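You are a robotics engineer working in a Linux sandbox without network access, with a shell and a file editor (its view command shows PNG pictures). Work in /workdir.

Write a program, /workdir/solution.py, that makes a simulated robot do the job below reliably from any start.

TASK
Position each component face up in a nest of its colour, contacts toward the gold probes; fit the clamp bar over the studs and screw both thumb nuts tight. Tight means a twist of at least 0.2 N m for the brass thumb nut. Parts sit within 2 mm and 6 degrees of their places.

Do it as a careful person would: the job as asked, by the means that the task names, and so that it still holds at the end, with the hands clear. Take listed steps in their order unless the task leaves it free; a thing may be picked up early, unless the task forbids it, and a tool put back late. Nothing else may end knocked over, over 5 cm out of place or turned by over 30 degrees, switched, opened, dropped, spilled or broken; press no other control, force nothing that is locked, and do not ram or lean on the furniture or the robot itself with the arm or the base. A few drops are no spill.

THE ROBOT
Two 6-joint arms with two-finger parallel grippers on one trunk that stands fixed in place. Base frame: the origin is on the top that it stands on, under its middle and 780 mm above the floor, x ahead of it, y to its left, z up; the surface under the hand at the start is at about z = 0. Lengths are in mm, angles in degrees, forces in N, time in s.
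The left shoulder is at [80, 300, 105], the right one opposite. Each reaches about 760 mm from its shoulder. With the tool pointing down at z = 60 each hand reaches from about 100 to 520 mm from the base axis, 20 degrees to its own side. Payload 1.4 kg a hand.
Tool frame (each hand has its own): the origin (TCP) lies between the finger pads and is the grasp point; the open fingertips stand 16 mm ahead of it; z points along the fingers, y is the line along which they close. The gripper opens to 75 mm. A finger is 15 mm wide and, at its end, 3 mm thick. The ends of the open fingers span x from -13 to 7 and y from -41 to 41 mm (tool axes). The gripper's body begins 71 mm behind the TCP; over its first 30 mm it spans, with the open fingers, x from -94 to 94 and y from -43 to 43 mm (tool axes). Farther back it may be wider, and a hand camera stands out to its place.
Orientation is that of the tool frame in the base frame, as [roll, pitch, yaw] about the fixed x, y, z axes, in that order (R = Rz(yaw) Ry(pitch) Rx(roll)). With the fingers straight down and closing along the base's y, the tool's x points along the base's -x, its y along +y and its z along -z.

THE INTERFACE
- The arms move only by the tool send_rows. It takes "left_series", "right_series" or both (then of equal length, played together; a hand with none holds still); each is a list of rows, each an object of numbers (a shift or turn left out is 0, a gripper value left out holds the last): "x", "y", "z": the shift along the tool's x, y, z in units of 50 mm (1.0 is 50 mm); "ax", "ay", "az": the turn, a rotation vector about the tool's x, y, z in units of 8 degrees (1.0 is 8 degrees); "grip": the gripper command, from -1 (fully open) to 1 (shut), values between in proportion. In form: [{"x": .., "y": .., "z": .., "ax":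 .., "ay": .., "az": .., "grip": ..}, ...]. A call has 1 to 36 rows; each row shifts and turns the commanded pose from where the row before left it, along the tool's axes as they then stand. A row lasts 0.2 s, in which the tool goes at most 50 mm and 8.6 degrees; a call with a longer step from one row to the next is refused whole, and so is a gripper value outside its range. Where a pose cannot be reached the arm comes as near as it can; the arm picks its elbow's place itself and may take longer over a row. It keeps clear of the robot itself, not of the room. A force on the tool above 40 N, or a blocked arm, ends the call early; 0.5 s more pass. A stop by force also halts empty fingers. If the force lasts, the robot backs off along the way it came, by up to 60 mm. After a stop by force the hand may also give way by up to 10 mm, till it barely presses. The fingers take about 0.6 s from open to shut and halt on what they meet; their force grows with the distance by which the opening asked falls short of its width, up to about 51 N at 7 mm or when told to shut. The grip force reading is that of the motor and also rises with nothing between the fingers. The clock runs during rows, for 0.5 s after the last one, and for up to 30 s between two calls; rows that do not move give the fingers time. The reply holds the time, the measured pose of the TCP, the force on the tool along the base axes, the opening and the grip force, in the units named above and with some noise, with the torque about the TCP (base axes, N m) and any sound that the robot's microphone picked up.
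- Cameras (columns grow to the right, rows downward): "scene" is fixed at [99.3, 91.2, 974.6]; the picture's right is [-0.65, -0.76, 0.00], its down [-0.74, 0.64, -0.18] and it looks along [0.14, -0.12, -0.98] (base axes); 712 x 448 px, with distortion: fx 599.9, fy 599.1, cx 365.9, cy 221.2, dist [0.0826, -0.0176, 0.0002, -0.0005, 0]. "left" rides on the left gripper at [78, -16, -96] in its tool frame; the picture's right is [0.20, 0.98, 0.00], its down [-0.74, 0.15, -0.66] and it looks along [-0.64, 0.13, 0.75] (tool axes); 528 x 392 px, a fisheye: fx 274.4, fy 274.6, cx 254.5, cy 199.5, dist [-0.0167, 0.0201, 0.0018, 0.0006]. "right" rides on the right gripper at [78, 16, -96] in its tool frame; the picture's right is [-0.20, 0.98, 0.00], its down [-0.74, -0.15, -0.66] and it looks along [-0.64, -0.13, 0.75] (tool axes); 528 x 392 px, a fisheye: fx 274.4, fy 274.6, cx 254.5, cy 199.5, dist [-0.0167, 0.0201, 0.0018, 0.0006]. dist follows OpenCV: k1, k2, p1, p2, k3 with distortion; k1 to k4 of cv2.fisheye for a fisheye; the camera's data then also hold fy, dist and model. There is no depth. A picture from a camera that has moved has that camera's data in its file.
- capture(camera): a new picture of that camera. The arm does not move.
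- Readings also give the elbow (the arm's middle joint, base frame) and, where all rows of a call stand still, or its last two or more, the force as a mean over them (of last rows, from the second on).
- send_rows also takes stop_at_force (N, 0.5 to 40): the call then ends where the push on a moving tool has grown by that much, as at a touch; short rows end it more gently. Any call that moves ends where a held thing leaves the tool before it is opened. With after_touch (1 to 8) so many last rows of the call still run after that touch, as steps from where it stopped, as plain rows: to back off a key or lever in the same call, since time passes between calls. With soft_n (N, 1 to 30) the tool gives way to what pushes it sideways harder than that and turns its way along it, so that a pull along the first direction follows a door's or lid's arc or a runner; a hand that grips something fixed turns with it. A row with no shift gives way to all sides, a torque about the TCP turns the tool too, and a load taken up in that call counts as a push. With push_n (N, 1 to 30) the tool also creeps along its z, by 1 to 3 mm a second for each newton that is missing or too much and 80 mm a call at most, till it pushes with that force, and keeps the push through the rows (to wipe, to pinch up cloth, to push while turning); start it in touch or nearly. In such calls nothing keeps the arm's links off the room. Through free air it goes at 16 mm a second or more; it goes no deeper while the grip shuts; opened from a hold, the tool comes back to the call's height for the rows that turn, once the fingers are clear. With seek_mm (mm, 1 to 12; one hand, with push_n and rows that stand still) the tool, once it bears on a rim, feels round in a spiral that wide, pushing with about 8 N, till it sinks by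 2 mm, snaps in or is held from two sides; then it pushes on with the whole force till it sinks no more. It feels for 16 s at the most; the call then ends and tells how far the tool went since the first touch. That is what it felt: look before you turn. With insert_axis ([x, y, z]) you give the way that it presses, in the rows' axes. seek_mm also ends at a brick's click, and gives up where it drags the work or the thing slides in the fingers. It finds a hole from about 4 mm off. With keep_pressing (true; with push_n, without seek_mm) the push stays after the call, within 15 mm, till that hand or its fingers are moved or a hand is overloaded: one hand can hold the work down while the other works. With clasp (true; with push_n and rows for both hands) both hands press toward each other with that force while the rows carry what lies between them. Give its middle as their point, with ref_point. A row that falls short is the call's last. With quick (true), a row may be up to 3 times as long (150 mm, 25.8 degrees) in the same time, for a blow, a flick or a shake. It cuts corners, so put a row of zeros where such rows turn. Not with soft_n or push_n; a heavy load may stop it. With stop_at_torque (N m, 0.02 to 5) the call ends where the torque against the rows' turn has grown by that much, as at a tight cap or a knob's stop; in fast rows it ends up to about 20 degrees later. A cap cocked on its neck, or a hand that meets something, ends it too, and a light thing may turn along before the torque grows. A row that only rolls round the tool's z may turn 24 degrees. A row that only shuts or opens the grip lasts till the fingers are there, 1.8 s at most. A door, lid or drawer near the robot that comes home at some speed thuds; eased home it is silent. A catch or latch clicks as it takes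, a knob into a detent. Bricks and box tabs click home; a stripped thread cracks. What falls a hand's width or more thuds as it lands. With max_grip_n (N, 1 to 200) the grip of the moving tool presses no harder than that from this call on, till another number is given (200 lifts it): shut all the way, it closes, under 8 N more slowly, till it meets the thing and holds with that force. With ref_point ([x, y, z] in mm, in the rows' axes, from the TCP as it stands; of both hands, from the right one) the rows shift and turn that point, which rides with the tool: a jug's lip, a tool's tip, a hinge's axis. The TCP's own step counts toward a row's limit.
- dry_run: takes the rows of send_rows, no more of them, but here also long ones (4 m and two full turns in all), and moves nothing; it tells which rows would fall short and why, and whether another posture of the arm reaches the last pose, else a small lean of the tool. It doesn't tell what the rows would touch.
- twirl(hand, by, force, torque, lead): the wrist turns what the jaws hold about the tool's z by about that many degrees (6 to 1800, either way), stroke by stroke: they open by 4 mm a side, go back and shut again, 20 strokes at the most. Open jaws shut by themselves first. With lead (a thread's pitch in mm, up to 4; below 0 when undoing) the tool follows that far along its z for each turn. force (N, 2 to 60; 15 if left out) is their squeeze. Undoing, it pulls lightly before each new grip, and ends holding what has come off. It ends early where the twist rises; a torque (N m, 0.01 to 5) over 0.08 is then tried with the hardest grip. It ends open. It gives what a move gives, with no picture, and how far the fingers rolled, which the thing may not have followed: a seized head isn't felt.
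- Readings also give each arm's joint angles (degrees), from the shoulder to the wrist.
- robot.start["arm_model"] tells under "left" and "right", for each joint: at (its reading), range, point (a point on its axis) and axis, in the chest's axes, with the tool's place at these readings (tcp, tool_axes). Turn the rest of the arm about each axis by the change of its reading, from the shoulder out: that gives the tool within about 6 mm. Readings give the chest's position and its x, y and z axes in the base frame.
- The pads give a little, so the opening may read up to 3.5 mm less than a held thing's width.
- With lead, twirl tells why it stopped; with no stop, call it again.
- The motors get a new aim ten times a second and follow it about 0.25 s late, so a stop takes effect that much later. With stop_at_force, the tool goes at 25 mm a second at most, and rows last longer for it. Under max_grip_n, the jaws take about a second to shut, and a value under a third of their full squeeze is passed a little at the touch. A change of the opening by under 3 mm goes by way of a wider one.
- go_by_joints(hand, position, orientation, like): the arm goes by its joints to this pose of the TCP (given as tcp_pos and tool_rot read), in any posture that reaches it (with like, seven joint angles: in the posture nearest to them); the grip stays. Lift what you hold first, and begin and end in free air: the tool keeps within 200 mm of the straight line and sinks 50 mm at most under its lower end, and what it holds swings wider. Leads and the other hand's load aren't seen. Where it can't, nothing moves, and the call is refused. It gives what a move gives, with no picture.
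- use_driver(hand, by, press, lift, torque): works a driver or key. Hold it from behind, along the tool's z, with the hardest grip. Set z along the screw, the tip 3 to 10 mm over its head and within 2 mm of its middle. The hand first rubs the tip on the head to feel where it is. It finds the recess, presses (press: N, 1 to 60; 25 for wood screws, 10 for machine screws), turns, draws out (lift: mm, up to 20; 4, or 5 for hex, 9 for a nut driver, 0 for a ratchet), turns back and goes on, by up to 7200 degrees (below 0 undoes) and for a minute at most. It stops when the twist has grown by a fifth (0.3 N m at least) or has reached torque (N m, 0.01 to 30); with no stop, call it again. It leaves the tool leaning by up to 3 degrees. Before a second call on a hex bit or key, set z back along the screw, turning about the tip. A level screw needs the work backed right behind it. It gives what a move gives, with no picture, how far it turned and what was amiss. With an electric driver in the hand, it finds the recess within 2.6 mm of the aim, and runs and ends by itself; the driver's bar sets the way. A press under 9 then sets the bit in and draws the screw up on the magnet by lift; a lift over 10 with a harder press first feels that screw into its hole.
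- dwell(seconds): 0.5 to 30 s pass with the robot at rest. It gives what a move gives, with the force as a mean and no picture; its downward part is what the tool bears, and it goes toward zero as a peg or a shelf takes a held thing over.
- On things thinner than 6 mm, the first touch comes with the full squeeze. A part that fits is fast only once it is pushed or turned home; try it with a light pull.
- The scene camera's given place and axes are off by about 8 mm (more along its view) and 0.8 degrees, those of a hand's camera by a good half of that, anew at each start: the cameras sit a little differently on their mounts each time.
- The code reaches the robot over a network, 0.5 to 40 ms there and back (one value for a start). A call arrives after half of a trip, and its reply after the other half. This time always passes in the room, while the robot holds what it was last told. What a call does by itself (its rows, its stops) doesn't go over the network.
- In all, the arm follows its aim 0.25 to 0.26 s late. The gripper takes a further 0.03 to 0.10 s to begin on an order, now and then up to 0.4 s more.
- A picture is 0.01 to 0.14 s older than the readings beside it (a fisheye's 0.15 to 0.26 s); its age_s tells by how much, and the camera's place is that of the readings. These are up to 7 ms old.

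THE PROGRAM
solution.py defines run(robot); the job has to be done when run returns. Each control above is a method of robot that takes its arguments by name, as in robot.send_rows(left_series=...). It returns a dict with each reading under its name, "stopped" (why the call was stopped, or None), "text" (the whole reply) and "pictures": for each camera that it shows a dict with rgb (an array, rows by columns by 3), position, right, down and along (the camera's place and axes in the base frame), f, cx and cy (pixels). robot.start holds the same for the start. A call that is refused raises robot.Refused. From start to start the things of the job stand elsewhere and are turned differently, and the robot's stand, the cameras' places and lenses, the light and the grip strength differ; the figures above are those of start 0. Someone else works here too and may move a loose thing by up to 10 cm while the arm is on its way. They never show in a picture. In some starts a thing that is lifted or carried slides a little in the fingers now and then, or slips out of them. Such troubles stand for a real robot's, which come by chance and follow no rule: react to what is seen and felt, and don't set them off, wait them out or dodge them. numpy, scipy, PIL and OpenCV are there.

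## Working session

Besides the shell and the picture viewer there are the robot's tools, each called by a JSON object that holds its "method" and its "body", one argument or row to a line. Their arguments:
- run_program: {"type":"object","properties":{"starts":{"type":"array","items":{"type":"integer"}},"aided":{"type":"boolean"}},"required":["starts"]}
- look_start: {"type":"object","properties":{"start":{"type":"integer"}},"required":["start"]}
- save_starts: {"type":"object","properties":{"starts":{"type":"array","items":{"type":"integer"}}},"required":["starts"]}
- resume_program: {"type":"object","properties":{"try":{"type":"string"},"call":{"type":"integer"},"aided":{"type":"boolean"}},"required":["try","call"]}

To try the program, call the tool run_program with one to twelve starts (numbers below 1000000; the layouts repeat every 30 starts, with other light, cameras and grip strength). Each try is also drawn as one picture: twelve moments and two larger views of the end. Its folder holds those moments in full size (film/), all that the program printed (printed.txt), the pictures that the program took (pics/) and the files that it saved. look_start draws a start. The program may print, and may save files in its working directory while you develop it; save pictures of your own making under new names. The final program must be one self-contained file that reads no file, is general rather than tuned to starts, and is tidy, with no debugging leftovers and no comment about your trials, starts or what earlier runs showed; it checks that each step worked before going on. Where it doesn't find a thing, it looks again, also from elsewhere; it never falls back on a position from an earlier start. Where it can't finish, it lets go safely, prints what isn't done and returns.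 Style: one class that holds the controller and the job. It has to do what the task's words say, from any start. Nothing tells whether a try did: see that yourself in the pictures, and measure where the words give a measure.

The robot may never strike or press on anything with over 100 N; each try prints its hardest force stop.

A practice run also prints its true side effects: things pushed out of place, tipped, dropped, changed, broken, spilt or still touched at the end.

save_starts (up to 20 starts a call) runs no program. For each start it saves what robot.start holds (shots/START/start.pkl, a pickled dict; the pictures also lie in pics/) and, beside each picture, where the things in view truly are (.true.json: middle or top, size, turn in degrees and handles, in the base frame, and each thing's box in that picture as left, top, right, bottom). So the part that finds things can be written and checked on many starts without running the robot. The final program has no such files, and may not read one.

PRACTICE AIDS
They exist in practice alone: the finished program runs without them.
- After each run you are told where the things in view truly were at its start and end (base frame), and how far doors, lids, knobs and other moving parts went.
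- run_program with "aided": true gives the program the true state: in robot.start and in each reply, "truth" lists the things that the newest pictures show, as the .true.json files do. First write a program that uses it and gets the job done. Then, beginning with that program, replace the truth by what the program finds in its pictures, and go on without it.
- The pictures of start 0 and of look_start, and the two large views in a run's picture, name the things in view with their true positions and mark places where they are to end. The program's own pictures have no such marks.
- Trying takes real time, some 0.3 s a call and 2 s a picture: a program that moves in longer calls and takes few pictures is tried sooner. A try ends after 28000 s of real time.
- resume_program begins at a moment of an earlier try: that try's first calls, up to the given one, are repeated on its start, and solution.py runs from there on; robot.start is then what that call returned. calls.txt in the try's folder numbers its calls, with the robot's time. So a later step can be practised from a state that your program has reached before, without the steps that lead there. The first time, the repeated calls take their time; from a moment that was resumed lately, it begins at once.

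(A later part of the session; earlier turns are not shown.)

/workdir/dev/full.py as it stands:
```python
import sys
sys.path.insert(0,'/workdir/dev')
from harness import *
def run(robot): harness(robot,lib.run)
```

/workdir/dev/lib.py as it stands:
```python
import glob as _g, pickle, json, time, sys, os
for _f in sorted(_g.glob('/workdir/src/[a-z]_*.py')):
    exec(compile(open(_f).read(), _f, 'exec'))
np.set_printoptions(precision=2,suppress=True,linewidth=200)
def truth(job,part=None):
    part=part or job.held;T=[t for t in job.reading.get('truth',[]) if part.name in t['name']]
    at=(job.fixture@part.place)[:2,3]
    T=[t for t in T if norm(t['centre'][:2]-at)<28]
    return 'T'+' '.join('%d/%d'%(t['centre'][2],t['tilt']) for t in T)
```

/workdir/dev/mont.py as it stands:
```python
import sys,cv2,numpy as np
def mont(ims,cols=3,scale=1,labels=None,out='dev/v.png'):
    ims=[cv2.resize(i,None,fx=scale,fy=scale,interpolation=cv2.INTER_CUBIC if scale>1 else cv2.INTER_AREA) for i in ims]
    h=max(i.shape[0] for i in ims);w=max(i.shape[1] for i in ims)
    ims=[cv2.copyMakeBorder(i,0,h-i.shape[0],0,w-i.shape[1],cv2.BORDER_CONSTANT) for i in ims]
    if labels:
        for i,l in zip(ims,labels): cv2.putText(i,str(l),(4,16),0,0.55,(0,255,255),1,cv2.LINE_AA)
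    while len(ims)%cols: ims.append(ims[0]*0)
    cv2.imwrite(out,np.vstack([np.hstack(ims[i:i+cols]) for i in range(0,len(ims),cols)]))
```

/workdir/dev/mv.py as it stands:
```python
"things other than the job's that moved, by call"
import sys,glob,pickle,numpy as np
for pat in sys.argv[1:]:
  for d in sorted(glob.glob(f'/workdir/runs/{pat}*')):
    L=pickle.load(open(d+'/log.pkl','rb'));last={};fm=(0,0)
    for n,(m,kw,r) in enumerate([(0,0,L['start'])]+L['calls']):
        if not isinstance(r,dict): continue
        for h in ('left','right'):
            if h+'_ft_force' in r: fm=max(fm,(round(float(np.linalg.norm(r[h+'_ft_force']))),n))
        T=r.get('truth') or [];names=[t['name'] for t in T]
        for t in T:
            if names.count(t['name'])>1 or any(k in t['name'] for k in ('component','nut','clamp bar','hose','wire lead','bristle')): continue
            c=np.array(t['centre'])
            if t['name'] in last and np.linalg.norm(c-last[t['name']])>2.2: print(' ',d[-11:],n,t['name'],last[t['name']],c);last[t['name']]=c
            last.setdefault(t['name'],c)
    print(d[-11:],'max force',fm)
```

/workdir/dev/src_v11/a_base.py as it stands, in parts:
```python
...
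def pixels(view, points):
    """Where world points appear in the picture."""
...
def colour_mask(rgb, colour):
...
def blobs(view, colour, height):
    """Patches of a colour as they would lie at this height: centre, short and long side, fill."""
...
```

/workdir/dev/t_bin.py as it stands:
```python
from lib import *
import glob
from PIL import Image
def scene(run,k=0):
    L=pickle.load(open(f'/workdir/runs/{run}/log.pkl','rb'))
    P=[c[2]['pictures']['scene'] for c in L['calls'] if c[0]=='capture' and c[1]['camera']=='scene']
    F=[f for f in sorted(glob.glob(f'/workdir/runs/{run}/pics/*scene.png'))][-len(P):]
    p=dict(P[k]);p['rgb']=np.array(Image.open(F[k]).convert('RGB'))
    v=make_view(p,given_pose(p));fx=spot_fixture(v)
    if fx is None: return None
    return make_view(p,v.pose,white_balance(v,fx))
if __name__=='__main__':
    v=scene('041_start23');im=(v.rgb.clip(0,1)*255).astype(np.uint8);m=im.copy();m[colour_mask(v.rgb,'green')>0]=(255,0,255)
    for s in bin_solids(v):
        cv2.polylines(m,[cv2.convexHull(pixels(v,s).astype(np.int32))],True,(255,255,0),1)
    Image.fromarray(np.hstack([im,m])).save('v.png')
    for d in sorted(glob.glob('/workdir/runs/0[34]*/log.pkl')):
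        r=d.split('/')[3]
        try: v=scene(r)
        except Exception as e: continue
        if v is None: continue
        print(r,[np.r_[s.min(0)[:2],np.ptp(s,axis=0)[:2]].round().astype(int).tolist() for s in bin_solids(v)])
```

```bash
cd /workdir; cp -r src dev/src_v12; cp dev/full.py solution.py; df -h /workdir | tail -1
```

```text
/dev/vda        252G  8.0G   74G  10% /
```

{"method": "run_program", "body": {
  "starts": [41,43,44,46,47,49,51,53,54,62],
  "aided": true
}}

```text
start 41: the program ran to its end; ended at 1020 s after 811 calls; force stops 0; side effects: none; picture: runs/046_start41/film.png
truly, at the start (base frame, mm): test fixture middle [245.0, -26.0, 28.0], turned -76.0 degrees; red component middle [231.0, 339.0, 3.0], turned -63.0 degrees; blue component middle [228.0, 238.0, 7.0], turned 174.0 degrees; yellow component middle [234.0, 192.0, 7.0], turned -14.0 degrees; blue component middle [366.0, 0.0, 3.0], turned -114.0 degrees; yellow component middle [295.0, 119.0, 7.0], turned -96.0 degrees; red component middle [363.0, 68.0, 3.0], turned -179.0 degrees; clamp bar middle [390.0, 198.0, 9.0], turned -90.0 degrees; brass thumb nut middle [453.0, 158.0, 9.0], turned 61.0 degrees; brass thumb nut middle [326.0, 207.0, 13.0], turned 119.0 degrees; finished component middle [401.0, -325.0, 27.0], turned -90.0 degrees; finished component middle [358.0, -325.0, 27.0], turned -89.0 degrees; finished component middle [444.0, -324.0, 27.0], turned -90.0 degrees; finished component middle [401.0, -358.0, 27.0], turned -89.0 degrees; good bin middle [360.0, 360.0, 30.0], turned -88.0 degrees; finished component middle [444.0, -357.0, 27.0], turned -89.0 degrees
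truly, at the end (base frame, mm): test fixture middle [245.0, -26.0, 28.0], turned -76.0 degrees; red component middle [277.0, -62.0, 29.0], turned -76.0 degrees; blue component middle [224.0, -31.0, 29.0], turned 104.0 degrees; yellow component middle [233.0, -72.0, 29.0], turned 103.0 degrees; blue component middle [257.0, 20.0, 29.0], turned -77.0 degrees; yellow component middle [267.0, -21.0, 29.0], turned -76.0 degrees; red component middle [214.0, 10.0, 29.0], turned 104.0 degrees; clamp bar middle [245.0, -26.0, 38.0], turned 103.0 degrees; brass thumb nut middle [227.0, 48.0, 51.0], turned 28.0 degrees; brass thumb nut middle [263.0, -100.0, 51.0], turned -103.0 degrees; hex key middle [225.0, -590.0, 3.0], turned -75.0 degrees; finished component middle [315.0, -391.0, 10.0], turned -89.0 degrees; upper front blister tray middle [337.0, -391.0, 26.0], turned -90.0 degrees; blister tray middle [337.0, -391.0, 9.0], turned -90.0 degrees; finished component middle [358.0, -391.0, 27.0], turned -88.0 degrees; reject bin middle [360.0, 490.0, 30.0], turned -90.0 degrees
truly, parts that move: second near bristle tuft turns from 0 (shut) to 50 (open) degrees: -0 at the start, -0 to -0 on the way, -0 at the end; first near bristle tuft turns from 0 (shut) to 50 (open) degrees: 0 at the start, 0 to 0 on the way, 0 at the end; first near bristle tips slides from 0 (shut) to 28 (open) mm: -0 at the start, -0 to -0 on the way, -0 at the end; first left bristle tuft turns from 0 (shut) to 50 (open) degrees: 0 at the start, 0 to 0 on the way, 0 at the end; gauge button slides from 0 (shut) to 4 (open) mm: -0 at the start, -0 to -0 on the way, -0 at the end; second near bristle tips slides from 0 (shut) to 28 (open) mm: -0 at the start, -0 to -0 on the way, -0 at the end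; first left bristle tips slides from 0 (shut) to 28 (open) mm: -0 at the start, -0 to -0 on the way, -0 at the end
Done.

start 43: the program ran to its end; ended at 919 s after 751 calls; force stops 0; side effects: none; picture: runs/046_start43/film.png
truly, at the start (base frame, mm): test fixture middle [224.0, 159.0, 28.0], turned 21.0 degrees; red component middle [212.0, 338.0, 7.0], turned -66.0 degrees; blue component middle [243.0, 291.0, 6.0], turned 159.0 degrees; yellow component middle [268.0, 344.0, 7.0], turned 94.0 degrees; blue component middle [231.0, 547.0, 3.0], turned -44.0 degrees; yellow component middle [259.0, 411.0, 7.0], turned -172.0 degrees; red component middle [399.0, 239.0, 3.0], turned 27.0 degrees; clamp bar middle [390.0, 398.0, 9.0], turned -90.0 degrees; brass thumb nut middle [319.0, 282.0, 9.0], turned 136.0 degrees; brass thumb nut middle [234.0, 479.0, 13.0], turned 45.0 degrees; air hose middle [439.0, -283.0, 82.0]; finished component middle [401.0, -257.0, 27.0], turned -90.0 degrees; finished component middle [444.0, -256.0, 27.0], turned -91.0 degrees; finished component middle [401.0, -224.0, 27.0], turned -91.0 degrees; raw component middle [468.0, 287.0, 7.0], turned -83.0 degrees; terminal block middle [456.0, -343.0, 7.0], turned -82.0 degrees
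truly, at the end (base frame, mm): test fixture middle [224.0, 159.0, 28.0], turned 21.0 degrees; red component middle [193.0, 123.0, 29.0], turned -159.0 degrees; blue component middle [232.0, 138.0, 29.0], turned -160.0 degrees; yellow component middle [216.0, 180.0, 29.0], turned 21.0 degrees; blue component middle [177.0, 165.0, 29.0], turned 21.0 degrees; yellow component middle [271.0, 153.0, 29.0], turned -159.0 degrees; red component middle [255.0, 195.0, 29.0], turned 21.0 degrees; clamp bar middle [224.0, 158.0, 38.0], turned -159.0 degrees; brass thumb nut middle [295.0, 186.0, 51.0], turned 99.0 degrees; brass thumb nut middle [153.0, 131.0, 51.0], turned -84.0 degrees; pliers middle [217.0, -581.0, 8.0], turned -86.0 degrees; hex key middle [225.0, -390.0, 3.0], turned -75.0 degrees; pressure needle middle [308.0, -580.0, 84.0], turned to 135.0 degrees (shut 0.0, open 270.0); parts mat middle [300.0, 398.0, 2.0], turned -90.0 degrees; pressure knob middle [350.0, -580.0, 112.0], turned to 200.0 degrees (shut 0.0, open 280.0); good bin middle [360.0, 560.0, 30.0], turned -88.0 degrees
truly, parts that move: pressure needle turns from 0 (shut) to 270 (open) degrees: 135 at the start, 135 to 135 on the way, 135 at the end; pressure knob turns from 0 (shut) to 280 (open) degrees: 200 at the start, 200 to 200 on the way, 200 at the end; first near bristle tuft turns from 0 (shut) to 50 (open) degrees: 0 at the start, 0 to 0 on the way, 0 at the end; first near bristle tips slides from 0 (shut) to 28 (open) mm: -0 at the start, -0 to -0 on the way, -0 at the end; first left bristle tips slides from 0 (shut) to 28 (open) mm: -0 at the start, -0 to -0 on the way, -0 at the end; second near bristle tips slides from 0 (shut) to 28 (open) mm: -0 at the start, -0 to -0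 on the way, -0 at the end; first left bristle tuft turns from 0 (shut) to 50 (open) degrees: 0 at the start, 0 to 0 on the way, 0 at the end; second near bristle tuft turns from 0 (shut) to 50 (open) degrees: -0 at the start, -0 to -0 on the way, -0 at the end
Done.

start 44: the program ran to its end; ended at 1004 s after 821 calls; force stops 0; side effects: none; picture: runs/046_start44/film.png
truly, at the start (base frame, mm): test fixture middle [284.0, 165.0, 28.0], turned -50.0 degrees; red component middle [212.0, 338.0, 7.0], turned -66.0 degrees; blue component middle [219.0, 294.0, 6.0], turned -177.0 degrees; yellow component middle [241.0, 408.0, 7.0], turned 136.0 degrees; blue component middle [286.0, 447.0, 7.0], turned 164.0 degrees; yellow component middle [241.0, 461.0, 7.0], turned 93.0 degrees; red component middle [339.0, 475.0, 7.0], turned -69.0 degrees; clamp bar middle [390.0, 398.0, 9.0], turned -90.0 degrees; brass thumb nut middle [230.0, 527.0, 9.0], turned 67.0 degrees; brass thumb nut middle [281.0, 336.0, 13.0], turned 115.0 degrees; air hose middle [439.0, -283.0, 82.0]; finished component middle [401.0, -257.0, 27.0], turned -90.0 degrees; finished component middle [444.0, -256.0, 27.0], turned -91.0 degrees; finished component middle [401.0, -224.0, 27.0], turned -91.0 degrees; terminal block middle [456.0, -343.0, 7.0], turned -82.0 degrees; finished component middle [358.0, -191.0, 27.0], turned -88.0 degrees
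truly, at the end (base frame, mm): test fixture middle [284.0, 165.0, 28.0], turned -50.0 degrees; red component middle [328.0, 148.0, 29.0], turned -50.0 degrees; blue component middle [274.0, 211.0, 29.0], turned -50.0 degrees; yellow component middle [301.0, 179.0, 29.0], turned -50.0 degrees; blue component middle [267.0, 150.0, 29.0], turned 130.0 degrees; yellow component middle [294.0, 119.0, 29.0], turned 130.0 degrees; red component middle [240.0, 183.0, 29.0], turned 131.0 degrees; clamp bar middle [285.0, 165.0, 38.0], turned 130.0 degrees; brass thumb nut middle [333.0, 107.0, 51.0], turned 106.0 degrees; brass thumb nut middle [235.0, 223.0, 51.0], turned 17.0 degrees; pliers middle [217.0, -581.0, 8.0], turned -86.0 degrees; hex key middle [225.0, -390.0, 3.0], turned -75.0 degrees; pressure needle middle [308.0, -580.0, 84.0], turned to 135.0 degrees (shut 0.0, open 270.0); parts mat middle [300.0, 398.0, 2.0], turned -90.0 degrees; pressure knob middle [350.0, -580.0, 112.0], turned to 200.0 degrees (shut 0.0, open 280.0); good bin middle [360.0, 560.0, 30.0], turned -88.0 degrees
truly, parts that move: pressure knob turns from 0 (shut) to 280 (open) degrees: 200 at the start, 200 to 200 on the way, 200 at the end; first near bristle tuft turns from 0 (shut) to 50 (open) degrees: 0 at the start, 0 to 0 on the way, 0 at the end; first near bristle tips slides from 0 (shut) to 28 (open) mm: -0 at the start, -0 to -0 on the way, -0 at the end; first left bristle tips slides from 0 (shut) to 28 (open) mm: -0 at the start, -0 to -0 on the way, -0 at the end; first left bristle tuft turns from 0 (shut) to 50 (open) degrees: 0 at the start, 0 to 0 on the way, 0 at the end; parts scale tare button slides from 0 (shut) to 2 (open) mm: -0 at the start, -0 to -0 on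 the way, -0 at the end; second near bristle tuft turns from 0 (shut) to 50 (open) degrees: -0 at the start, -0 to -0 on the way, -0 at the end; second near bristle tips slides from 0 (shut) to 28 (open) mm: -0 at the start, -0 to -0 on the way, -0 at the end
fitting the clamp bar: there is no room to put it down
Done.

start 46: the program ran to its end; ended at 1032 s after 793 calls; force stops 0; side effects: none; picture: runs/046_start46/film.png
truly, at the start (base frame, mm): test fixture middle [226.0, 46.0, 28.0], turned 158.0 degrees; red component middle [385.0, 57.0, 3.0], turned -28.0 degrees; blue component middle [462.0, 206.0, 3.0], turned -17.0 degrees; yellow component middle [332.0, 326.0, 7.0], turned 78.0 degrees; blue component middle [226.0, 205.0, 7.0], turned -49.0 degrees; yellow component middle [224.0, 331.0, 7.0], turned -164.0 degrees; red component middle [260.0, 273.0, 7.0], turned 66.0 degrees; clamp bar middle [390.0, 248.0, 9.0], turned -90.0 degrees; brass thumb nut middle [403.0, 112.0, 9.0], turned 164.0 degrees; brass thumb nut middle [327.0, 268.0, 13.0], turned -74.0 degrees; finished component middle [401.0, -308.0, 27.0], turned -89.0 degrees; finished component middle [401.0, -275.0, 27.0], turned -90.0 degrees; finished component middle [358.0, -275.0, 27.0], turned -89.0 degrees; finished component middle [444.0, -307.0, 27.0], turned -89.0 degrees; finished component middle [444.0, -274.0, 27.0], turned -90.0 degrees; finished component middle [358.0, -341.0, 27.0], turned -88.0 degrees
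truly, at the end (base frame, mm): test fixture middle [226.0, 46.0, 28.0], turned 158.0 degrees; red component middle [179.0, 41.0, 29.0], turned 158.0 degrees; blue component middle [234.0, 67.0, 29.0], turned -22.0 degrees; yellow component middle [217.0, 26.0, 29.0], turned 158.0 degrees; blue component middle [256.0, 10.0, 29.0], turned 158.0 degrees; yellow component middle [196.0, 83.0, 29.0], turned -22.0 degrees; red component middle [273.0, 51.0, 29.0], turned -22.0 degrees; clamp bar middle [226.0, 46.0, 38.0], turned 158.0 degrees; brass thumb nut middle [155.0, 74.0, 51.0], turned -127.0 degrees; brass thumb nut middle [297.0, 18.0, 51.0], turned -133.0 degrees; hex key middle [225.0, -540.0, 3.0], turned -75.0 degrees; good bin middle [360.0, 410.0, 30.0], turned -88.0 degrees; reject bin middle [360.0, 540.0, 30.0], turned -90.0 degrees; finished component middle [315.0, -341.0, 10.0], turned -89.0 degrees; upper front blister tray middle [337.0, -341.0, 26.0], turned -90.0 degrees; pliers middle [217.0, -731.0, 8.0], turned -86.0 degrees
truly, parts that move: parts scale tare button slides from 0 (shut) to 2 (open) mm: -0 at the start, -0 to -0 on the way, -0 at the end; gauge button slides from 0 (shut) to 4 (open) mm: -0 at the start, -0 to -0 on the way, -0 at the end; reset button slides from 0 (shut) to 4 (open) mm: -0 at the start, -0 to -0 on the way, -0 at the end; first near bristle tuft turns from 0 (shut) to 50 (open) degrees: 0 at the start, 0 to 0 on the way, 0 at the end; first near bristle tips slides from 0 (shut) to 28 (open) mm: -0 at the start, -0 to -0 on the way, -0 at the end; first left bristle tuft turns from 0 (shut) to 50 (open) degrees: 0 at the start, 0 to 0 on the way, 0 at the end; second near bristle tuft turns from 0 (shut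) to 50 (open) degrees: -0 at the start, -0 to -0 on the way, -0 at the end; second near bristle tips slides from 0 (shut) to 28 (open) mm: -0 at the start, -0 to -0 on the way, -0 at the end
Done.

start 47: the program ran to its end; ended at 1356 s after 1052 calls; force stops 0; side effects: none; picture: runs/046_start47/film.png
truly, at the start (base frame, mm): test fixture middle [262.0, -58.0, 29.0], turned 90.0 degrees; red component middle [453.0, 157.0, 3.0], turned 20.0 degrees; blue component middle [251.0, 347.0, 3.0], turned 179.0 degrees; yellow component middle [272.0, 206.0, 7.0], turned -125.0 degrees; blue component middle [285.0, 256.0, 7.0], turned -120.0 degrees; yellow component middle [210.0, 229.0, 7.0], turned 169.0 degrees; red component middle [212.0, 102.0, 7.0], turned 108.0 degrees; clamp bar middle [388.0, 169.0, 9.0], turned -93.0 degrees; brass thumb nut middle [329.0, 192.0, 13.0], turned 107.0 degrees; brass thumb nut middle [357.0, 5.0, 9.0], turned -122.0 degrees; finished component middle [401.0, -325.0, 27.0], turned -90.0 degrees; finished component middle [358.0, -325.0, 27.0], turned -89.0 degrees; finished component middle [444.0, -324.0, 27.0], turned -90.0 degrees; finished component middle [401.0, -358.0, 27.0], turned -89.0 degrees; good bin middle [360.0, 360.0, 30.0], turned -88.0 degrees; finished component middle [444.0, -357.0, 27.0], turned -89.0 degrees
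truly, at the end (base frame, mm): test fixture middle [261.0, -58.0, 29.0], turned 90.0 degrees; red component middle [240.0, -16.0, 29.0], turned 90.0 degrees; blue component middle [239.0, -100.0, 30.0], turned 90.0 degrees; yellow component middle [285.0, -16.0, 29.0], turned -90.0 degrees; blue component middle [284.0, -58.0, 29.0], turned -90.0 degrees; yellow component middle [239.0, -58.0, 29.0], turned 90.0 degrees; red component middle [284.0, -101.0, 30.0], turned -90.0 degrees; clamp bar middle [262.0, -59.0, 38.0], turned -90.0 degrees; brass thumb nut middle [261.0, -134.0, 52.0], turned 5.0 degrees; brass thumb nut middle [262.0, 18.0, 51.0], turned 111.0 degrees; hex key middle [225.0, -590.0, 3.0], turned -75.0 degrees; finished component middle [315.0, -391.0, 10.0], turned -89.0 degrees; upper front blister tray middle [337.0, -391.0, 26.0], turned -90.0 degrees; reject bin middle [360.0, 490.0, 30.0], turned -90.0 degrees; blister tray middle [337.0, -391.0, 9.0], turned -90.0 degrees; finished component middle [358.0, -391.0, 27.0], turned -88.0 degrees
truly, parts that move: second near bristle tuft turns from 0 (shut) to 50 (open) degrees: -0 at the start, -0 to -0 on the way, -0 at the end; first near bristle tuft turns from 0 (shut) to 50 (open) degrees: 0 at the start, 0 to 0 on the way, 0 at the end; first near bristle tips slides from 0 (shut) to 28 (open) mm: -0 at the start, -0 to -0 on the way, -0 at the end; first left bristle tuft turns from 0 (shut) to 50 (open) degrees: 0 at the start, 0 to 0 on the way, 0 at the end; first left bristle tips slides from 0 (shut) to 28 (open) mm: -0 at the start, -0 to -0 on the way, -0 at the end; second near bristle tips slides from 0 (shut) to 28 (open) mm: -0 at the start, -0 to -0 on the way, -0 at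 the end
seating a blue component: it is not in the fingers
seating a yellow component: it is no longer where it was seen
seating a red component: it does not go into its place
Done.

start 49: the program ran to its end; ended at 1228 s after 996 calls; force stops 0; side effects: none; picture: runs/046_start49/film.png
truly, at the start (base frame, mm): test fixture middle [226.0, 70.0, 28.0], turned 45.0 degrees; red component middle [246.0, 444.0, 3.0], turned 20.0 degrees; blue component middle [365.0, 97.0, 3.0], turned -48.0 degrees; yellow component middle [222.0, 259.0, 7.0], turned 175.0 degrees; blue component middle [293.0, 212.0, 7.0], turned -139.0 degrees; yellow component middle [213.0, 358.0, 7.0], turned 8.0 degrees; red component middle [315.0, 265.0, 7.0], turned 11.0 degrees; clamp bar middle [390.0, 298.0, 9.0], turned -90.0 degrees; brass thumb nut middle [390.0, 158.0, 9.0], turned 92.0 degrees; brass thumb nut middle [337.0, 364.0, 13.0], turned -56.0 degrees; finished component middle [401.0, -324.0, 27.0], turned -91.0 degrees; finished component middle [401.0, -258.0, 27.0], turned -89.0 degrees; finished component middle [358.0, -291.0, 27.0], turned -88.0 degrees; air hose middle [439.0, -383.0, 82.0]; finished component middle [444.0, -290.0, 27.0], turned -88.0 degrees; finished component middle [401.0, -357.0, 27.0], turned -90.0 degrees
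truly, at the end (base frame, mm): test fixture middle [226.0, 70.0, 28.0], turned 45.0 degrees; red component middle [240.0, 116.0, 29.0], turned 45.0 degrees; blue component middle [181.0, 57.0, 29.0], turned 45.0 degrees; yellow component middle [272.0, 84.0, 29.0], turned -136.0 degrees; blue component middle [242.0, 54.0, 29.0], turned -135.0 degrees; yellow component middle [211.0, 86.0, 29.0], turned 44.0 degrees; red component middle [212.0, 25.0, 29.0], turned -136.0 degrees; clamp bar middle [226.0, 70.0, 38.0], turned -135.0 degrees; brass thumb nut middle [280.0, 123.0, 51.0], turned 47.0 degrees; brass thumb nut middle [172.0, 17.0, 51.0], turned 31.0 degrees; hex key middle [225.0, -490.0, 3.0], turned -75.0 degrees; pliers middle [217.0, -681.0, 8.0], turned -86.0 degrees; good bin middle [360.0, 460.0, 30.0], turned -88.0 degrees; parts mat middle [300.0, 298.0, 2.0], turned -90.0 degrees; reject bin middle [360.0, 590.0, 30.0], turned -90.0 degrees; pressure knob middle [350.0, -680.0, 112.0], turned to 200.0 degrees (shut 0.0, open 280.0)
truly, parts that move: pressure knob turns from 0 (shut) to 280 (open) degrees: 200 at the start, 200 to 200 on the way, 200 at the end; first near bristle tuft turns from 0 (shut) to 50 (open) degrees: 0 at the start, 0 to 0 on the way, 0 at the end; first near bristle tips slides from 0 (shut) to 28 (open) mm: -0 at the start, -0 to -0 on the way, -0 at the end; parts scale tare button slides from 0 (shut) to 2 (open) mm: -0 at the start, -0 to -0 on the way, -0 at the end; first left bristle tuft turns from 0 (shut) to 50 (open) degrees: 0 at the start, 0 to 0 on the way, 0 at the end; first left bristle tips slides from 0 (shut) to 28 (open) mm: -0 at the start, -0 to -0 on the way, -0 at the end; second near bristle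 tuft turns from 0 (shut) to 50 (open) degrees: -0 at the start, -0 to -0 on the way, -0 at the end; second near bristle tips slides from 0 (shut) to 28 (open) mm: -0 at the start, -0 to -0 on the way, -0 at the end
seating a blue component: it is no longer where it was seen
seating a yellow component: it does not go into its place
fitting the clamp bar: there is no room to put it down
Done.

start 51: the program ran to its end; ended at 1338 s after 1107 calls; force stops 0; side effects: none; picture: runs/046_start51/film.png
truly, at the start (base frame, mm): test fixture middle [298.0, -135.0, 28.0], turned 74.0 degrees; red component middle [173.0, 93.0, 7.0], turned -1.0 degrees; blue component middle [183.0, 223.0, 7.0], turned 70.0 degrees; yellow component middle [254.0, 230.0, 7.0], turned -90.0 degrees; blue component middle [181.0, -57.0, 3.0], turned -51.0 degrees; yellow component middle [176.0, 290.0, 3.0], turned -46.0 degrees; red component middle [263.0, 79.0, 7.0], turned 177.0 degrees; clamp bar middle [340.0, 148.0, 9.0], turned -90.0 degrees; brass thumb nut middle [275.0, 124.0, 13.0], turned -76.0 degrees; brass thumb nut middle [311.0, 11.0, 9.0], turned 81.0 degrees; second near bristle tuft middle [414.0, -238.0, 115.0], turned to -0.0 degrees (shut 0.0, open 50.0); second near bristle tips middle [414.0, -238.0, 147.0], slid to -0.0 (shut 0.0, open 28.0); finished component middle [308.0, -375.0, 27.0], turned -89.0 degrees; parts scale tare button middle [464.0, 345.0, 19.0], slid to -0.0 (shut 0.0, open 2.0); good bin middle [310.0, 310.0, 30.0], turned -88.0 degrees; finished component middle [351.0, -375.0, 27.0], turned -90.0 degrees
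truly, at the end (base frame, mm): test fixture middle [298.0, -135.0, 28.0], turned 74.0 degrees; red component middle [308.0, -182.0, 29.0], turned -106.0 degrees; blue component middle [265.0, -169.0, 29.0], turned 74.0 degrees; yellow component middle [331.0, -101.0, 29.0], turned -106.0 degrees; blue component middle [320.0, -142.0, 29.0], turned -106.0 degrees; yellow component middle [277.0, -129.0, 29.0], turned 74.0 degrees; red component middle [288.0, -88.0, 29.0], turned 74.0 degrees; clamp bar middle [298.0, -136.0, 38.0], turned -106.0 degrees; brass thumb nut middle [277.0, -208.0, 51.0], turned 170.0 degrees; brass thumb nut middle [319.0, -62.0, 51.0], turned 34.0 degrees; finished component middle [265.0, -441.0, 10.0], turned -89.0 degrees; upper front blister tray middle [287.0, -441.0, 26.0], turned -90.0 degrees; blister tray middle [287.0, -441.0, 9.0], turned -90.0 degrees; finished component middle [308.0, -441.0, 27.0], turned -88.0 degrees; hex key middle [175.0, -640.0, 3.0], turned -75.0 degrees; finished component middle [308.0, -375.0, 27.0], turned -89.0 degrees
truly, parts that move: second near bristle tuft turns from 0 (shut) to 50 (open) degrees: -0 at the start, -0 to -0 on the way, -0 at the end; second near bristle tips slides from 0 (shut) to 28 (open) mm: -0 at the start, -0 to -0 on the way, -0 at the end; parts scale tare button slides from 0 (shut) to 2 (open) mm: -0 at the start, -0 to -0 on the way, -0 at the end; first near bristle tuft turns from 0 (shut) to 50 (open) degrees: 0 at the start, -4.1 to 0.1 on the way, 0.1 at the end; first near bristle tips slides from 0 (shut) to 28 (open) mm: -0 at the start, -0 to -0 on the way, -0 at the end; first left bristle tuft turns from 0 (shut) to 50 (open) degrees: 0 at the start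, 0 to 0 on the way, 0 at the end; first left bristle tips slides from 0 (shut) to 28 (open) mm: -0 at the start, -0 to -0 on the way, -0 at the end
fitting the clamp bar: there is no room to put it down
fitting the clamp bar: it is not in the fingers
tightening a thumb nut: the hand did not get to it
Done.

start 53: the program ran to its end; ended at 985 s after 771 calls; force stops 0; side effects: none; picture: runs/046_start53/film.png
truly, at the start (base frame, mm): test fixture middle [190.0, -68.0, 28.0], turned -93.0 degrees; red component middle [347.0, 19.0, 3.0], turned -34.0 degrees; blue component middle [236.0, 183.0, 7.0], turned 146.0 degrees; yellow component middle [215.0, 70.0, 7.0], turned -155.0 degrees; blue component middle [349.0, -31.0, 3.0], turned 97.0 degrees; yellow component middle [163.0, 208.0, 7.0], turned 8.0 degrees; red component middle [214.0, 135.0, 7.0], turned -55.0 degrees; clamp bar middle [340.0, 148.0, 9.0], turned -90.0 degrees; brass thumb nut middle [283.0, 86.0, 13.0], turned -169.0 degrees; brass thumb nut middle [292.0, -24.0, 9.0], turned -40.0 degrees; parts scale tare button middle [464.0, 345.0, 19.0], slid to -0.0 (shut 0.0, open 2.0); second near bristle tuft middle [414.0, -238.0, 115.0], turned to -0.0 degrees (shut 0.0, open 50.0); finished component middle [308.0, -375.0, 27.0], turned -89.0 degrees; second near bristle tips middle [414.0, -238.0, 147.0], slid to -0.0 (shut 0.0, open 28.0); good bin middle [310.0, 310.0, 30.0], turned -88.0 degrees; finished component middle [351.0, -375.0, 27.0], turned -90.0 degrees
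truly, at the end (base frame, mm): test fixture middle [190.0, -68.0, 28.0], turned -94.0 degrees; red component middle [210.0, -112.0, 29.0], turned -93.0 degrees; blue component middle [215.0, -28.0, 29.0], turned -94.0 degrees; yellow component middle [212.0, -70.0, 29.0], turned -94.0 degrees; blue component middle [167.0, -67.0, 29.0], turned 86.0 degrees; yellow component middle [165.0, -108.0, 29.0], turned 87.0 degrees; red component middle [170.0, -24.0, 29.0], turned 86.0 degrees; clamp bar middle [191.0, -69.0, 38.0], turned -94.0 degrees; brass thumb nut middle [195.0, 8.0, 51.0], turned -52.0 degrees; brass thumb nut middle [185.0, -144.0, 51.0], turned -104.0 degrees; finished component middle [265.0, -441.0, 10.0], turned -89.0 degrees; upper front blister tray middle [287.0, -441.0, 26.0], turned -90.0 degrees; blister tray middle [287.0, -441.0, 9.0], turned -90.0 degrees; finished component middle [308.0, -441.0, 27.0], turned -88.0 degrees; hex key middle [175.0, -640.0, 3.0], turned -75.0 degrees; reject bin middle [310.0, 440.0, 30.0], turned -90.0 degrees
truly, parts that move: parts scale tare button slides from 0 (shut) to 2 (open) mm: -0 at the start, -0 to -0 on the way, -0 at the end; second near bristle tuft turns from 0 (shut) to 50 (open) degrees: -0 at the start, -0 to -0 on the way, -0 at the end; second near bristle tips slides from 0 (shut) to 28 (open) mm: -0 at the start, -0 to -0 on the way, -0 at the end; first near bristle tuft turns from 0 (shut) to 50 (open) degrees: 0 at the start, 0 to 0 on the way, 0 at the end; first near bristle tips slides from 0 (shut) to 28 (open) mm: -0 at the start, -0 to -0 on the way, -0 at the end; first left bristle tuft turns from 0 (shut) to 50 (open) degrees: 0 at the start, 0 to 0 on the way, 0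 at the end; first left bristle tips slides from 0 (shut) to 28 (open) mm: -0 at the start, -0 to -0 on the way, -0 at the end
Done.

start 54: the program ran to its end; ended at 1202 s after 949 calls; force stops 0; side effects: none; picture: runs/046_start54/film.png
truly, at the start (base frame, mm): test fixture middle [185.0, 36.0, 28.0], turned -4.0 degrees; red component middle [321.0, 84.0, 3.0], turned -108.0 degrees; blue component middle [164.0, 132.0, 3.0], turned 175.0 degrees; yellow component middle [425.0, 200.0, 3.0], turned -24.0 degrees; blue component middle [214.0, 314.0, 7.0], turned 92.0 degrees; yellow component middle [188.0, 379.0, 3.0], turned 39.0 degrees; red component middle [220.0, 248.0, 7.0], turned 122.0 degrees; clamp bar middle [340.0, 248.0, 9.0], turned -90.0 degrees; brass thumb nut middle [277.0, 234.0, 13.0], turned 127.0 degrees; brass thumb nut middle [280.0, 180.0, 13.0], turned 91.0 degrees; finished component middle [394.0, -307.0, 27.0], turned -89.0 degrees; finished component middle [394.0, -274.0, 27.0], turned -90.0 degrees; finished component middle [394.0, -340.0, 27.0], turned -88.0 degrees; finished component middle [351.0, -308.0, 27.0], turned -89.0 degrees; finished component middle [351.0, -275.0, 27.0], turned -90.0 degrees; ink pad middle [460.0, 295.0, 8.0], turned -90.0 degrees
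truly, at the end (base frame, mm): test fixture middle [185.0, 36.0, 28.0], turned -4.0 degrees; red component middle [322.0, 84.0, 3.0], turned -108.0 degrees; blue component middle [145.0, 62.0, 29.0], turned -4.0 degrees; yellow component middle [294.0, 71.0, 7.0], turned 82.0 degrees; blue component middle [183.0, 14.0, 29.0], turned 176.0 degrees; yellow component middle [225.0, 11.0, 29.0], turned 176.0 degrees; red component middle [228.0, 55.0, 29.0], turned -4.0 degrees; clamp bar middle [340.0, 248.0, 9.0], turned -90.0 degrees; brass thumb nut middle [277.0, 234.0, 13.0], turned 127.0 degrees; brass thumb nut middle [280.0, 180.0, 13.0], turned 91.0 degrees; hex key middle [175.0, -540.0, 3.0], turned -75.0 degrees; good bin middle [310.0, 410.0, 30.0], turned -88.0 degrees; reject bin middle [310.0, 540.0, 30.0], turned -90.0 degrees; finished component middle [265.0, -341.0, 10.0], turned -89.0 degrees; upper front blister tray middle [287.0, -341.0, 26.0], turned -90.0 degrees; blister tray middle [287.0, -341.0, 9.0], turned -90.0 degrees
truly, parts that move: first near bristle tuft turns from 0 (shut) to 50 (open) degrees: 0 at the start, 0 to 2.8 on the way, 0 at the end; second near bristle tuft turns from 0 (shut) to 50 (open) degrees: -0 at the start, -0 to 13.1 on the way, 0.1 at the end; first near bristle tips slides from 0 (shut) to 28 (open) mm: -0 at the start, -0 to 1.5 on the way, -0 at the end; second near bristle tips slides from 0 (shut) to 28 (open) mm: -0 at the start, -0 to 0.3 on the way, 0 at the end; first left bristle tuft turns from 0 (shut) to 50 (open) degrees: 0 at the start, 0 to 0 on the way, 0 at the end; first left bristle tips slides from 0 (shut) to 28 (open) mm: -0 at the start, -0 to -0 on the way, -0 at the end; parts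 scale tare button slides from 0 (shut) to 2 (open) mm: -0 at the start, -0 to -0 on the way, -0 at the end
seating a yellow component: it is not in the fingers
seating a yellow component: it is not in the fingers
seating a yellow component: it is no longer where it was seen
seating a yellow component: it is no longer where it was seen
seating a yellow component: it was not found
seating a yellow component: it was not found
seating a yellow component: it was not found
seating a yellow component: it was not found
seating a yellow component: it was not found
seating a yellow component: it was not found
seating a yellow component: it is not in the fingers
seating a yellow component: it was not found
Not done: seating a yellow component, seating a red component, checking the components, fitting the clamp bar, tightening a thumb nut, tightening a thumb nut.

start 62: the program ran to its end; ended at 644 s after 500 calls; force stops 0; side effects: none; picture: runs/046_start62/film.png
truly, at the start (base frame, mm): test fixture middle [235.0, 120.0, 28.0], turned -27.0 degrees; red component middle [211.0, 270.0, 7.0], turned 137.0 degrees; blue component middle [250.0, 414.0, 7.0], turned -125.0 degrees; yellow component middle [329.0, 255.0, 7.0], turned 97.0 degrees; blue component middle [331.0, 400.0, 7.0], turned -73.0 degrees; yellow component middle [398.0, 214.0, 3.0], turned -139.0 degrees; red component middle [270.0, 348.0, 7.0], turned 122.0 degrees; clamp bar middle [390.0, 348.0, 9.0], turned -90.0 degrees; brass thumb nut middle [227.0, 490.0, 9.0], turned 154.0 degrees; brass thumb nut middle [270.0, 240.0, 11.0], turned 179.0 degrees; air hose middle [439.0, -333.0, 82.0]; finished component middle [401.0, -307.0, 27.0], turned -90.0 degrees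; finished component middle [401.0, -274.0, 27.0], turned -91.0 degrees; finished component middle [444.0, -306.0, 27.0], turned -91.0 degrees; finished component middle [358.0, -241.0, 27.0], turned -88.0 degrees; finished component middle [444.0, -240.0, 27.0], turned -88.0 degrees
truly, at the end (base frame, mm): test fixture middle [235.0, 120.0, 28.0], turned -27.0 degrees; red component middle [211.0, 270.0, 7.0], turned 137.0 degrees; blue component middle [208.0, 159.0, 29.0], turned -27.0 degrees; yellow component middle [245.0, 140.0, 29.0], turned -27.0 degrees; blue component middle [331.0, 400.0, 7.0], turned -73.0 degrees; yellow component middle [262.0, 81.0, 29.0], turned 153.0 degrees; red component middle [283.0, 121.0, 29.0], turned -27.0 degrees; clamp bar middle [390.0, 348.0, 9.0], turned -90.0 degrees; brass thumb nut middle [227.0, 490.0, 9.0], turned 154.0 degrees; brass thumb nut middle [270.0, 240.0, 11.0], turned 179.0 degrees; hex key middle [225.0, -440.0, 3.0], turned -75.0 degrees; pliers middle [217.0, -631.0, 8.0], turned -86.0 degrees; parts mat middle [300.0, 348.0, 2.0], turned -90.0 degrees; good bin middle [360.0, 510.0, 30.0], turned -88.0 degrees; pressure knob middle [350.0, -630.0, 112.0], turned to 200.0 degrees (shut 0.0, open 280.0); reject bin middle [360.0, 640.0, 30.0], turned -90.0 degrees
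truly, parts that move: pressure knob turns from 0 (shut) to 280 (open) degrees: 200 at the start, 200 to 200 on the way, 200 at the end; first near bristle tuft turns from 0 (shut) to 50 (open) degrees: 0 at the start, 0 to 0 on the way, 0 at the end; first near bristle tips slides from 0 (shut) to 28 (open) mm: -0 at the start, -0 to -0 on the way, -0 at the end; first left bristle tuft turns from 0 (shut) to 50 (open) degrees: 0 at the start, 0 to 0 on the way, 0 at the end
seating a blue component: it is not in the fingers
seating a blue component: it is no longer where it was seen
seating a blue component: it is not in the fingers
seating a blue component: it is not in the fingers
seating a blue component: it is not in the fingers
seating a blue component: it is no longer where it was seen
seating a blue component: it is not in the fingers
seating a blue component: it is no longer where it was seen
Not done: seating a blue component, seating a red component, checking the components, fitting the clamp bar, tightening a thumb nut, tightening a thumb nut.
```

```bash
cd /workdir; cp dev/built_v11.py solution.py; python3 dev/mv.py 046 | tail -n 22; grep -vE " dry | cand |SYNC|plan|bins|scene" runs/046_start62/out.txt | awk '/FIT blue/ {c++} c>=2' | grep -E "chosen|STOP|pick|TROUBLE|width|spot|lookout" | head -44 | cut -c1-130
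```

```text
046_start41 max force (7, 499)
046_start43 max force (10, 249)
046_start44 max force (10, 379)
046_start46 max force (10, 244)
046_start47 max force (8, 566)
046_start49 max force (9, 473)
  046_start51 273 good bin [310. 310.  30.] [313. 310.  30.]
046_start51 max force (12, 276)
046_start53 max force (8, 451)
046_start54 max force (35, 731)
046_start62 max force (8, 58)
[289 328]   lookout [275.59  84.35   0.  ] left
[293 333]   lookout [196.   126.37   0.  ] left
[296 338]   lookout [230.4   94.5   23.39] left
[299 338]   chosen ('l', 0, 0, 0, 0, 0, 28, 0.19, (2, 0.09), 20, 9)
[304 345]   pick 7 [ 227.72   96.44   38.78    9.33   -4.14 -117.49] 0.78
[307 348]   pick 7 [ 232.5    94.23   36.11    9.29   -0.85 -122.63] 0.81
[310 351]   pick 7 [ 228.83   98.53   37.89   10.58   -0.81 -121.81] 0.77
[314 357]   width 0.0 0.0
[315 359] TROUBLE seating a blue component it is not in the fingers
[327 376]   lookout [229.23  99.95  40.74] left
[330 376]   chosen ('l', 90, 15, 0, 0, 0, 22, 0.15, (2, 0.0), None, -8)
[334 381]   pick 5 [ 215.58   90.72   35.07    6.98  -13.49 -119.17] 0.89
[337 384]   pick 7 [ 219.81   91.     36.59    6.97  -12.29 -121.1 ] 0.81
[340 387]   pick 7 [ 219.14   91.1    36.87    6.58  -11.19 -122.15] 0.0
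[340 387] TROUBLE seating a blue component it is no longer where it was seen
[351 403]   lookout [218.59  91.26  38.79] left
[354 403]   chosen ('l', 90, 23, 0, -7, 0, 14, 0.48, (-6, 0.0), None, -67)
[358 423]   pick 7 [ 233.41   88.5    23.2     7.94  -12.26 -124.03] 0.83
[361 426]   pick 7 [ 231.93   87.88   24.45    8.3   -12.12 -127.18] 0.82
[364 429]   pick 1 [ 230.93   87.3    26.23    8.46  -12.29 -129.81] 0.85
[366 432]   width 0.0 33.0
[367 433] TROUBLE seating a blue component it is not in the fingers
[378 448]   lookout [231.08  87.8   27.63] left
[381 448]   chosen ('l', 0, 0, 0, 0, 0, 25, 0.39, (-3, 0.07), 20, -13)
[385 455]   pick 4 [ 227.66   93.55   30.56    1.55    0.42 -125.37] 0.87
[388 458]   pick 7 [ 227.93   94.08   33.25    0.42   -1.61 -125.36] 0.84
[391 461]   pick 7 [ 232.86   92.64   32.04    2.11    2.36 -127.18] 0.82
[393 466]   width 0.0 40.0
[394 467] TROUBLE seating a blue component it is not in the fingers
[406 484]   lookout [232.72  94.26  32.14] left
[409 484]   chosen ('l', 90, 23, 0, 0, 0, 19, 0.42, (-5, 0.0), None, -52)
[413 500]   pick 7 [ 225.41   89.98   32.01   11.02  -17.82 -122.9 ] 0.85
[416 503]   pick 7 [ 226.8    85.69   33.66   11.43  -17.22 -124.31] 0.89
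[419 506]   pick 7 [ 221.61   90.79   35.18   10.96  -17.41 -123.68] 0.8
[422 512]   width 0.0 33.4
[423 513] TROUBLE seating a blue component it is not in the fingers
[434 528]   lookout [220.76  91.17  37.52] left
[437 528]   chosen ('l', 90, 12, 0, 0, 13, 24, 0.57, (-8, 0.0), None, -76)
[441 547]   pick 1 [ 226.96   90.78   27.95    5.77  -11.64 -116.59] 0.87
[444 549]   pick 7 [ 223.84   91.38   32.11    6.52  -11.68 -119.08] 0.0
[444 549] TROUBLE seating a blue component it is no longer where it was seen
[455 566]   lookout [226.03  91.15  30.15] left
[458 566]   chosen ('l', 90, 12, 0, -7, 0, 24, 0.47, (-6, 0.0), None, -64)
[462 585]   pick 4 [ 222.73   93.33   25.18    5.46  -11.8  -116.49] 0.85
```

```bash
cd /workdir; W=150 dev/lg 046_start62 280 299 "SYNC\|plan\| dry" | tail -n 14; grep -E "FIT|scene guesses" runs/046_start62/out.txt | head -12 | cut -c1-150; cat dev/crop.py | head -20; python3 dev/crop.py 046_start62 0 0 528 392 1 2 296 307
```

```text
[293 333]    cand [202.43 148.6   36.07   5.87   1.56  62.14] 0.95
[293 333]    cand [ 231.9    93.21   21.19    4.88   -3.59 -122.61] 0.89
[293 333]    cand [187.04 155.97  41.38   7.87   1.67  64.37] 0.77
[293 333]    cand [191.31 156.34  31.84  12.4   -2.51  63.18] 0.77
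[293 333]    cand [187.82 154.82  53.58 -13.17  -2.08 -70.91] 0.64
[296 338]   lookout [230.4   94.5   23.39] left
[296 338]    cand [208.16 145.93  29.13   4.     0.13  62.31] 0.97
[296 338]    cand [207.33 146.24  31.16   5.37   0.44  62.33] 0.96
[296 338]    cand [207.06 146.47  32.14   6.36  -0.65  62.52] 0.96
[296 338]    cand [ 222.67   93.77   33.62    9.08   -4.17 -116.56] 0.87
[296 338]    cand [ 228.8    89.88   22.83   10.29   -9.18 -122.39] 0.87
[296 338]    cand [ 229.32   94.74   26.37   -0.83  -16.09 -128.23] 0.8
[296 338]    cand [194.09 145.45  58.07  14.14   1.77  96.67] 0.53
[299 338]   chosen ('l', 0, 0, 0, 0, 0, 28, 0.19, (2, 0.09), 20, 9)
[5 9] FIT red component
[5 9]   scene guesses [([751.0, 215.0], 0.89), ([213.0, 258.0], 0.91), ([274.0, 334.0], 0.95)]
[85 97] FIT yellow component
[85 97]   scene guesses [([650.0, 293.0], 0.93), ([400.0, 201.0], 0.94), ([332.0, 245.0], 0.95)]
[136 147] FIT yellow component
[136 147]   scene guesses [([650.0, 294.0], 0.93), ([400.0, 202.0], 0.94)]
[225 252] FIT blue component
[225 252]   scene guesses [([649.0, 343.0], 0.96), ([251.0, 403.0], 0.82)]
[280 312] FIT blue component
[280 312]   scene guesses [([648.0, 343.0], 0.96)]
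[285 321]   scene guesses [([649.0, 343.0], 0.96)]
[319 367] FIT blue component
import sys,cv2,glob
sys.path.insert(0,'/workdir/dev')
from mont import mont
from runs import *
import os
if os.path.exists("/workdir/dev/v.png"): os.remove("/workdir/dev/v.png")
P,L=picfiles(rundir(sys.argv[1]));x0,y0,x1,y1=map(int,sys.argv[2:6]);sc=float(sys.argv[6]);cols=int(sys.argv[7])
ns=[]
for a in sys.argv[8:]:
    if '-' in a: lo,hi=map(int,a.split('-'));ns+=[n for n in P if lo<=n<=hi]
    else: ns.append(min(P,key=lambda n:abs(n-int(a))))
mont([cv2.imread(P[n])[y0:y1,x0:x1] for n in ns],cols,sc,ns,'/workdir/dev/v.png')
```

View /workdir/dev/v.png

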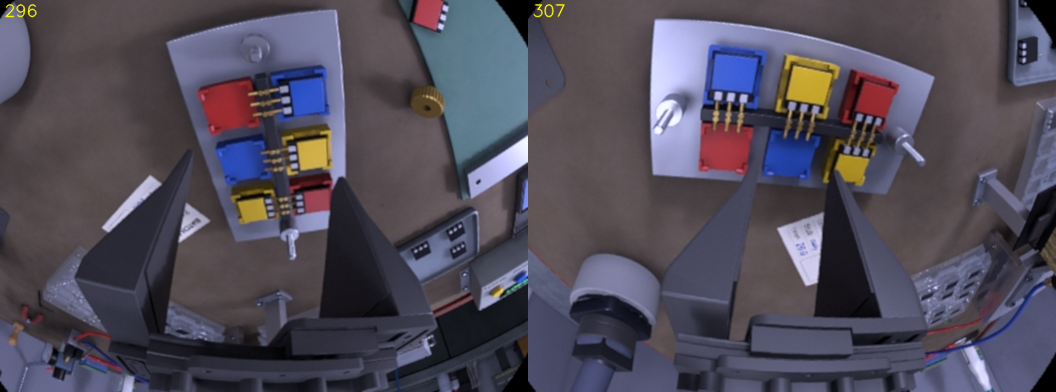

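```bash
cd /workdir/dev; python3 - <<'EOF'
from t_bin import *
v=scene('046_start62',1);c=pixels(v,np.array([331.,390,7])).astype(int);print(c,[(b.centre.round(),round(b.short),round(b.long)) for b in blobs(v,'blue',8.6)])
im=(v.rgb.clip(0,1)*255).astype(np.uint8);m=im.copy();m[colour_mask(v.rgb,'blue')>0]=(255,0,255)
f=lambda a:cv2.resize(np.pad(a,((60,60),(80,80),(0,0)))[c[1]:c[1]+120,c[0]:c[0]+160],None,fx=3,fy=3,interpolation=cv2.INTER_NEAREST)
Image.fromarray(np.hstack([f(im),f(m)])).save('v.png')
EOF
cd ..; grep -vE " dry | cand |SYNC|plan|bins|scene" runs/046_start54/out.txt | awk '/FIT yellow/ {c++} c>=1' | grep -E "chosen|STOP|TROUBLE|width|spot|CHECK" | cut -c1-125 | head -40
```

```text
[473 145] [(array([ 413., -401.]), 10, 69), (array([ 477., -340.]), 15, 82), (array([ 501., -297.]), 8, 9), (array([ 511., -256.]), 10, 11), (array([ 519., -198.]), 10, 93), (array([647., 338.]), 24, 27), (array([222.,  90.]), 33, 33), (array([208., 154.]), 23, 32), (array([476., 380.]), 68, 105), (array([336., 385.]), 22, 30)]
[278 323]   chosen ('l', 0, 0, 0, 0, 0, 26, 0.29, (61, 0.97), 20, 1)
[293 339]   width 23.2 21.6
[296 345] STOP stopped in row 15 (left hand): the held thing left the tool; the commanded pose is now the measured one []
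[299 347] TROUBLE seating a yellow component it is not in the fingers
[314 364]   chosen ('l', 0, 0, 0, 0, 0, 21, 0.02, (7, 0.14), 20, 36)
[328 380]   width 0.0 42.0
[329 382] TROUBLE seating a yellow component it is not in the fingers
[352 408]   chosen ('l', 0, 0, 0, 0, 0, 18, 0.26, (0, 0.03), 20, 2)
[362 420] TROUBLE seating a yellow component it is no longer where it was seen
[383 447]   chosen ('l', 0, 0, 0, 0, 0, 23, 0.01, (18, 0.09), 20, 41)
[387 454] TROUBLE seating a yellow component it is no longer where it was seen
[412 486]   chosen ('l', 0, 0, 0, 0, 0, 27, 0.42, (-3, 0.0), 20, -19)
[425 500]   width 23.2 22.6
[455 534] CHECKPOINT s455
[520 626] TROUBLE seating a yellow component it was not found
[584 712] TROUBLE seating a yellow component it was not found
[646 797] TROUBLE seating a yellow component it was not found
[710 884] TROUBLE seating a yellow component it was not found
[773 968] TROUBLE seating a yellow component it was not found
[836 1054] TROUBLE seating a yellow component it was not found
[851 1068]   chosen ('l', 270, -15, 0, 0, 0, 22, 0.03, (19, 0.17), None, -1)
[863 1083]   width 0.0 9.5
[864 1084] TROUBLE seating a yellow component it is not in the fingers
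[946 1199] TROUBLE seating a yellow component it was not found
[949 1202] CHECKPOINT s949
```

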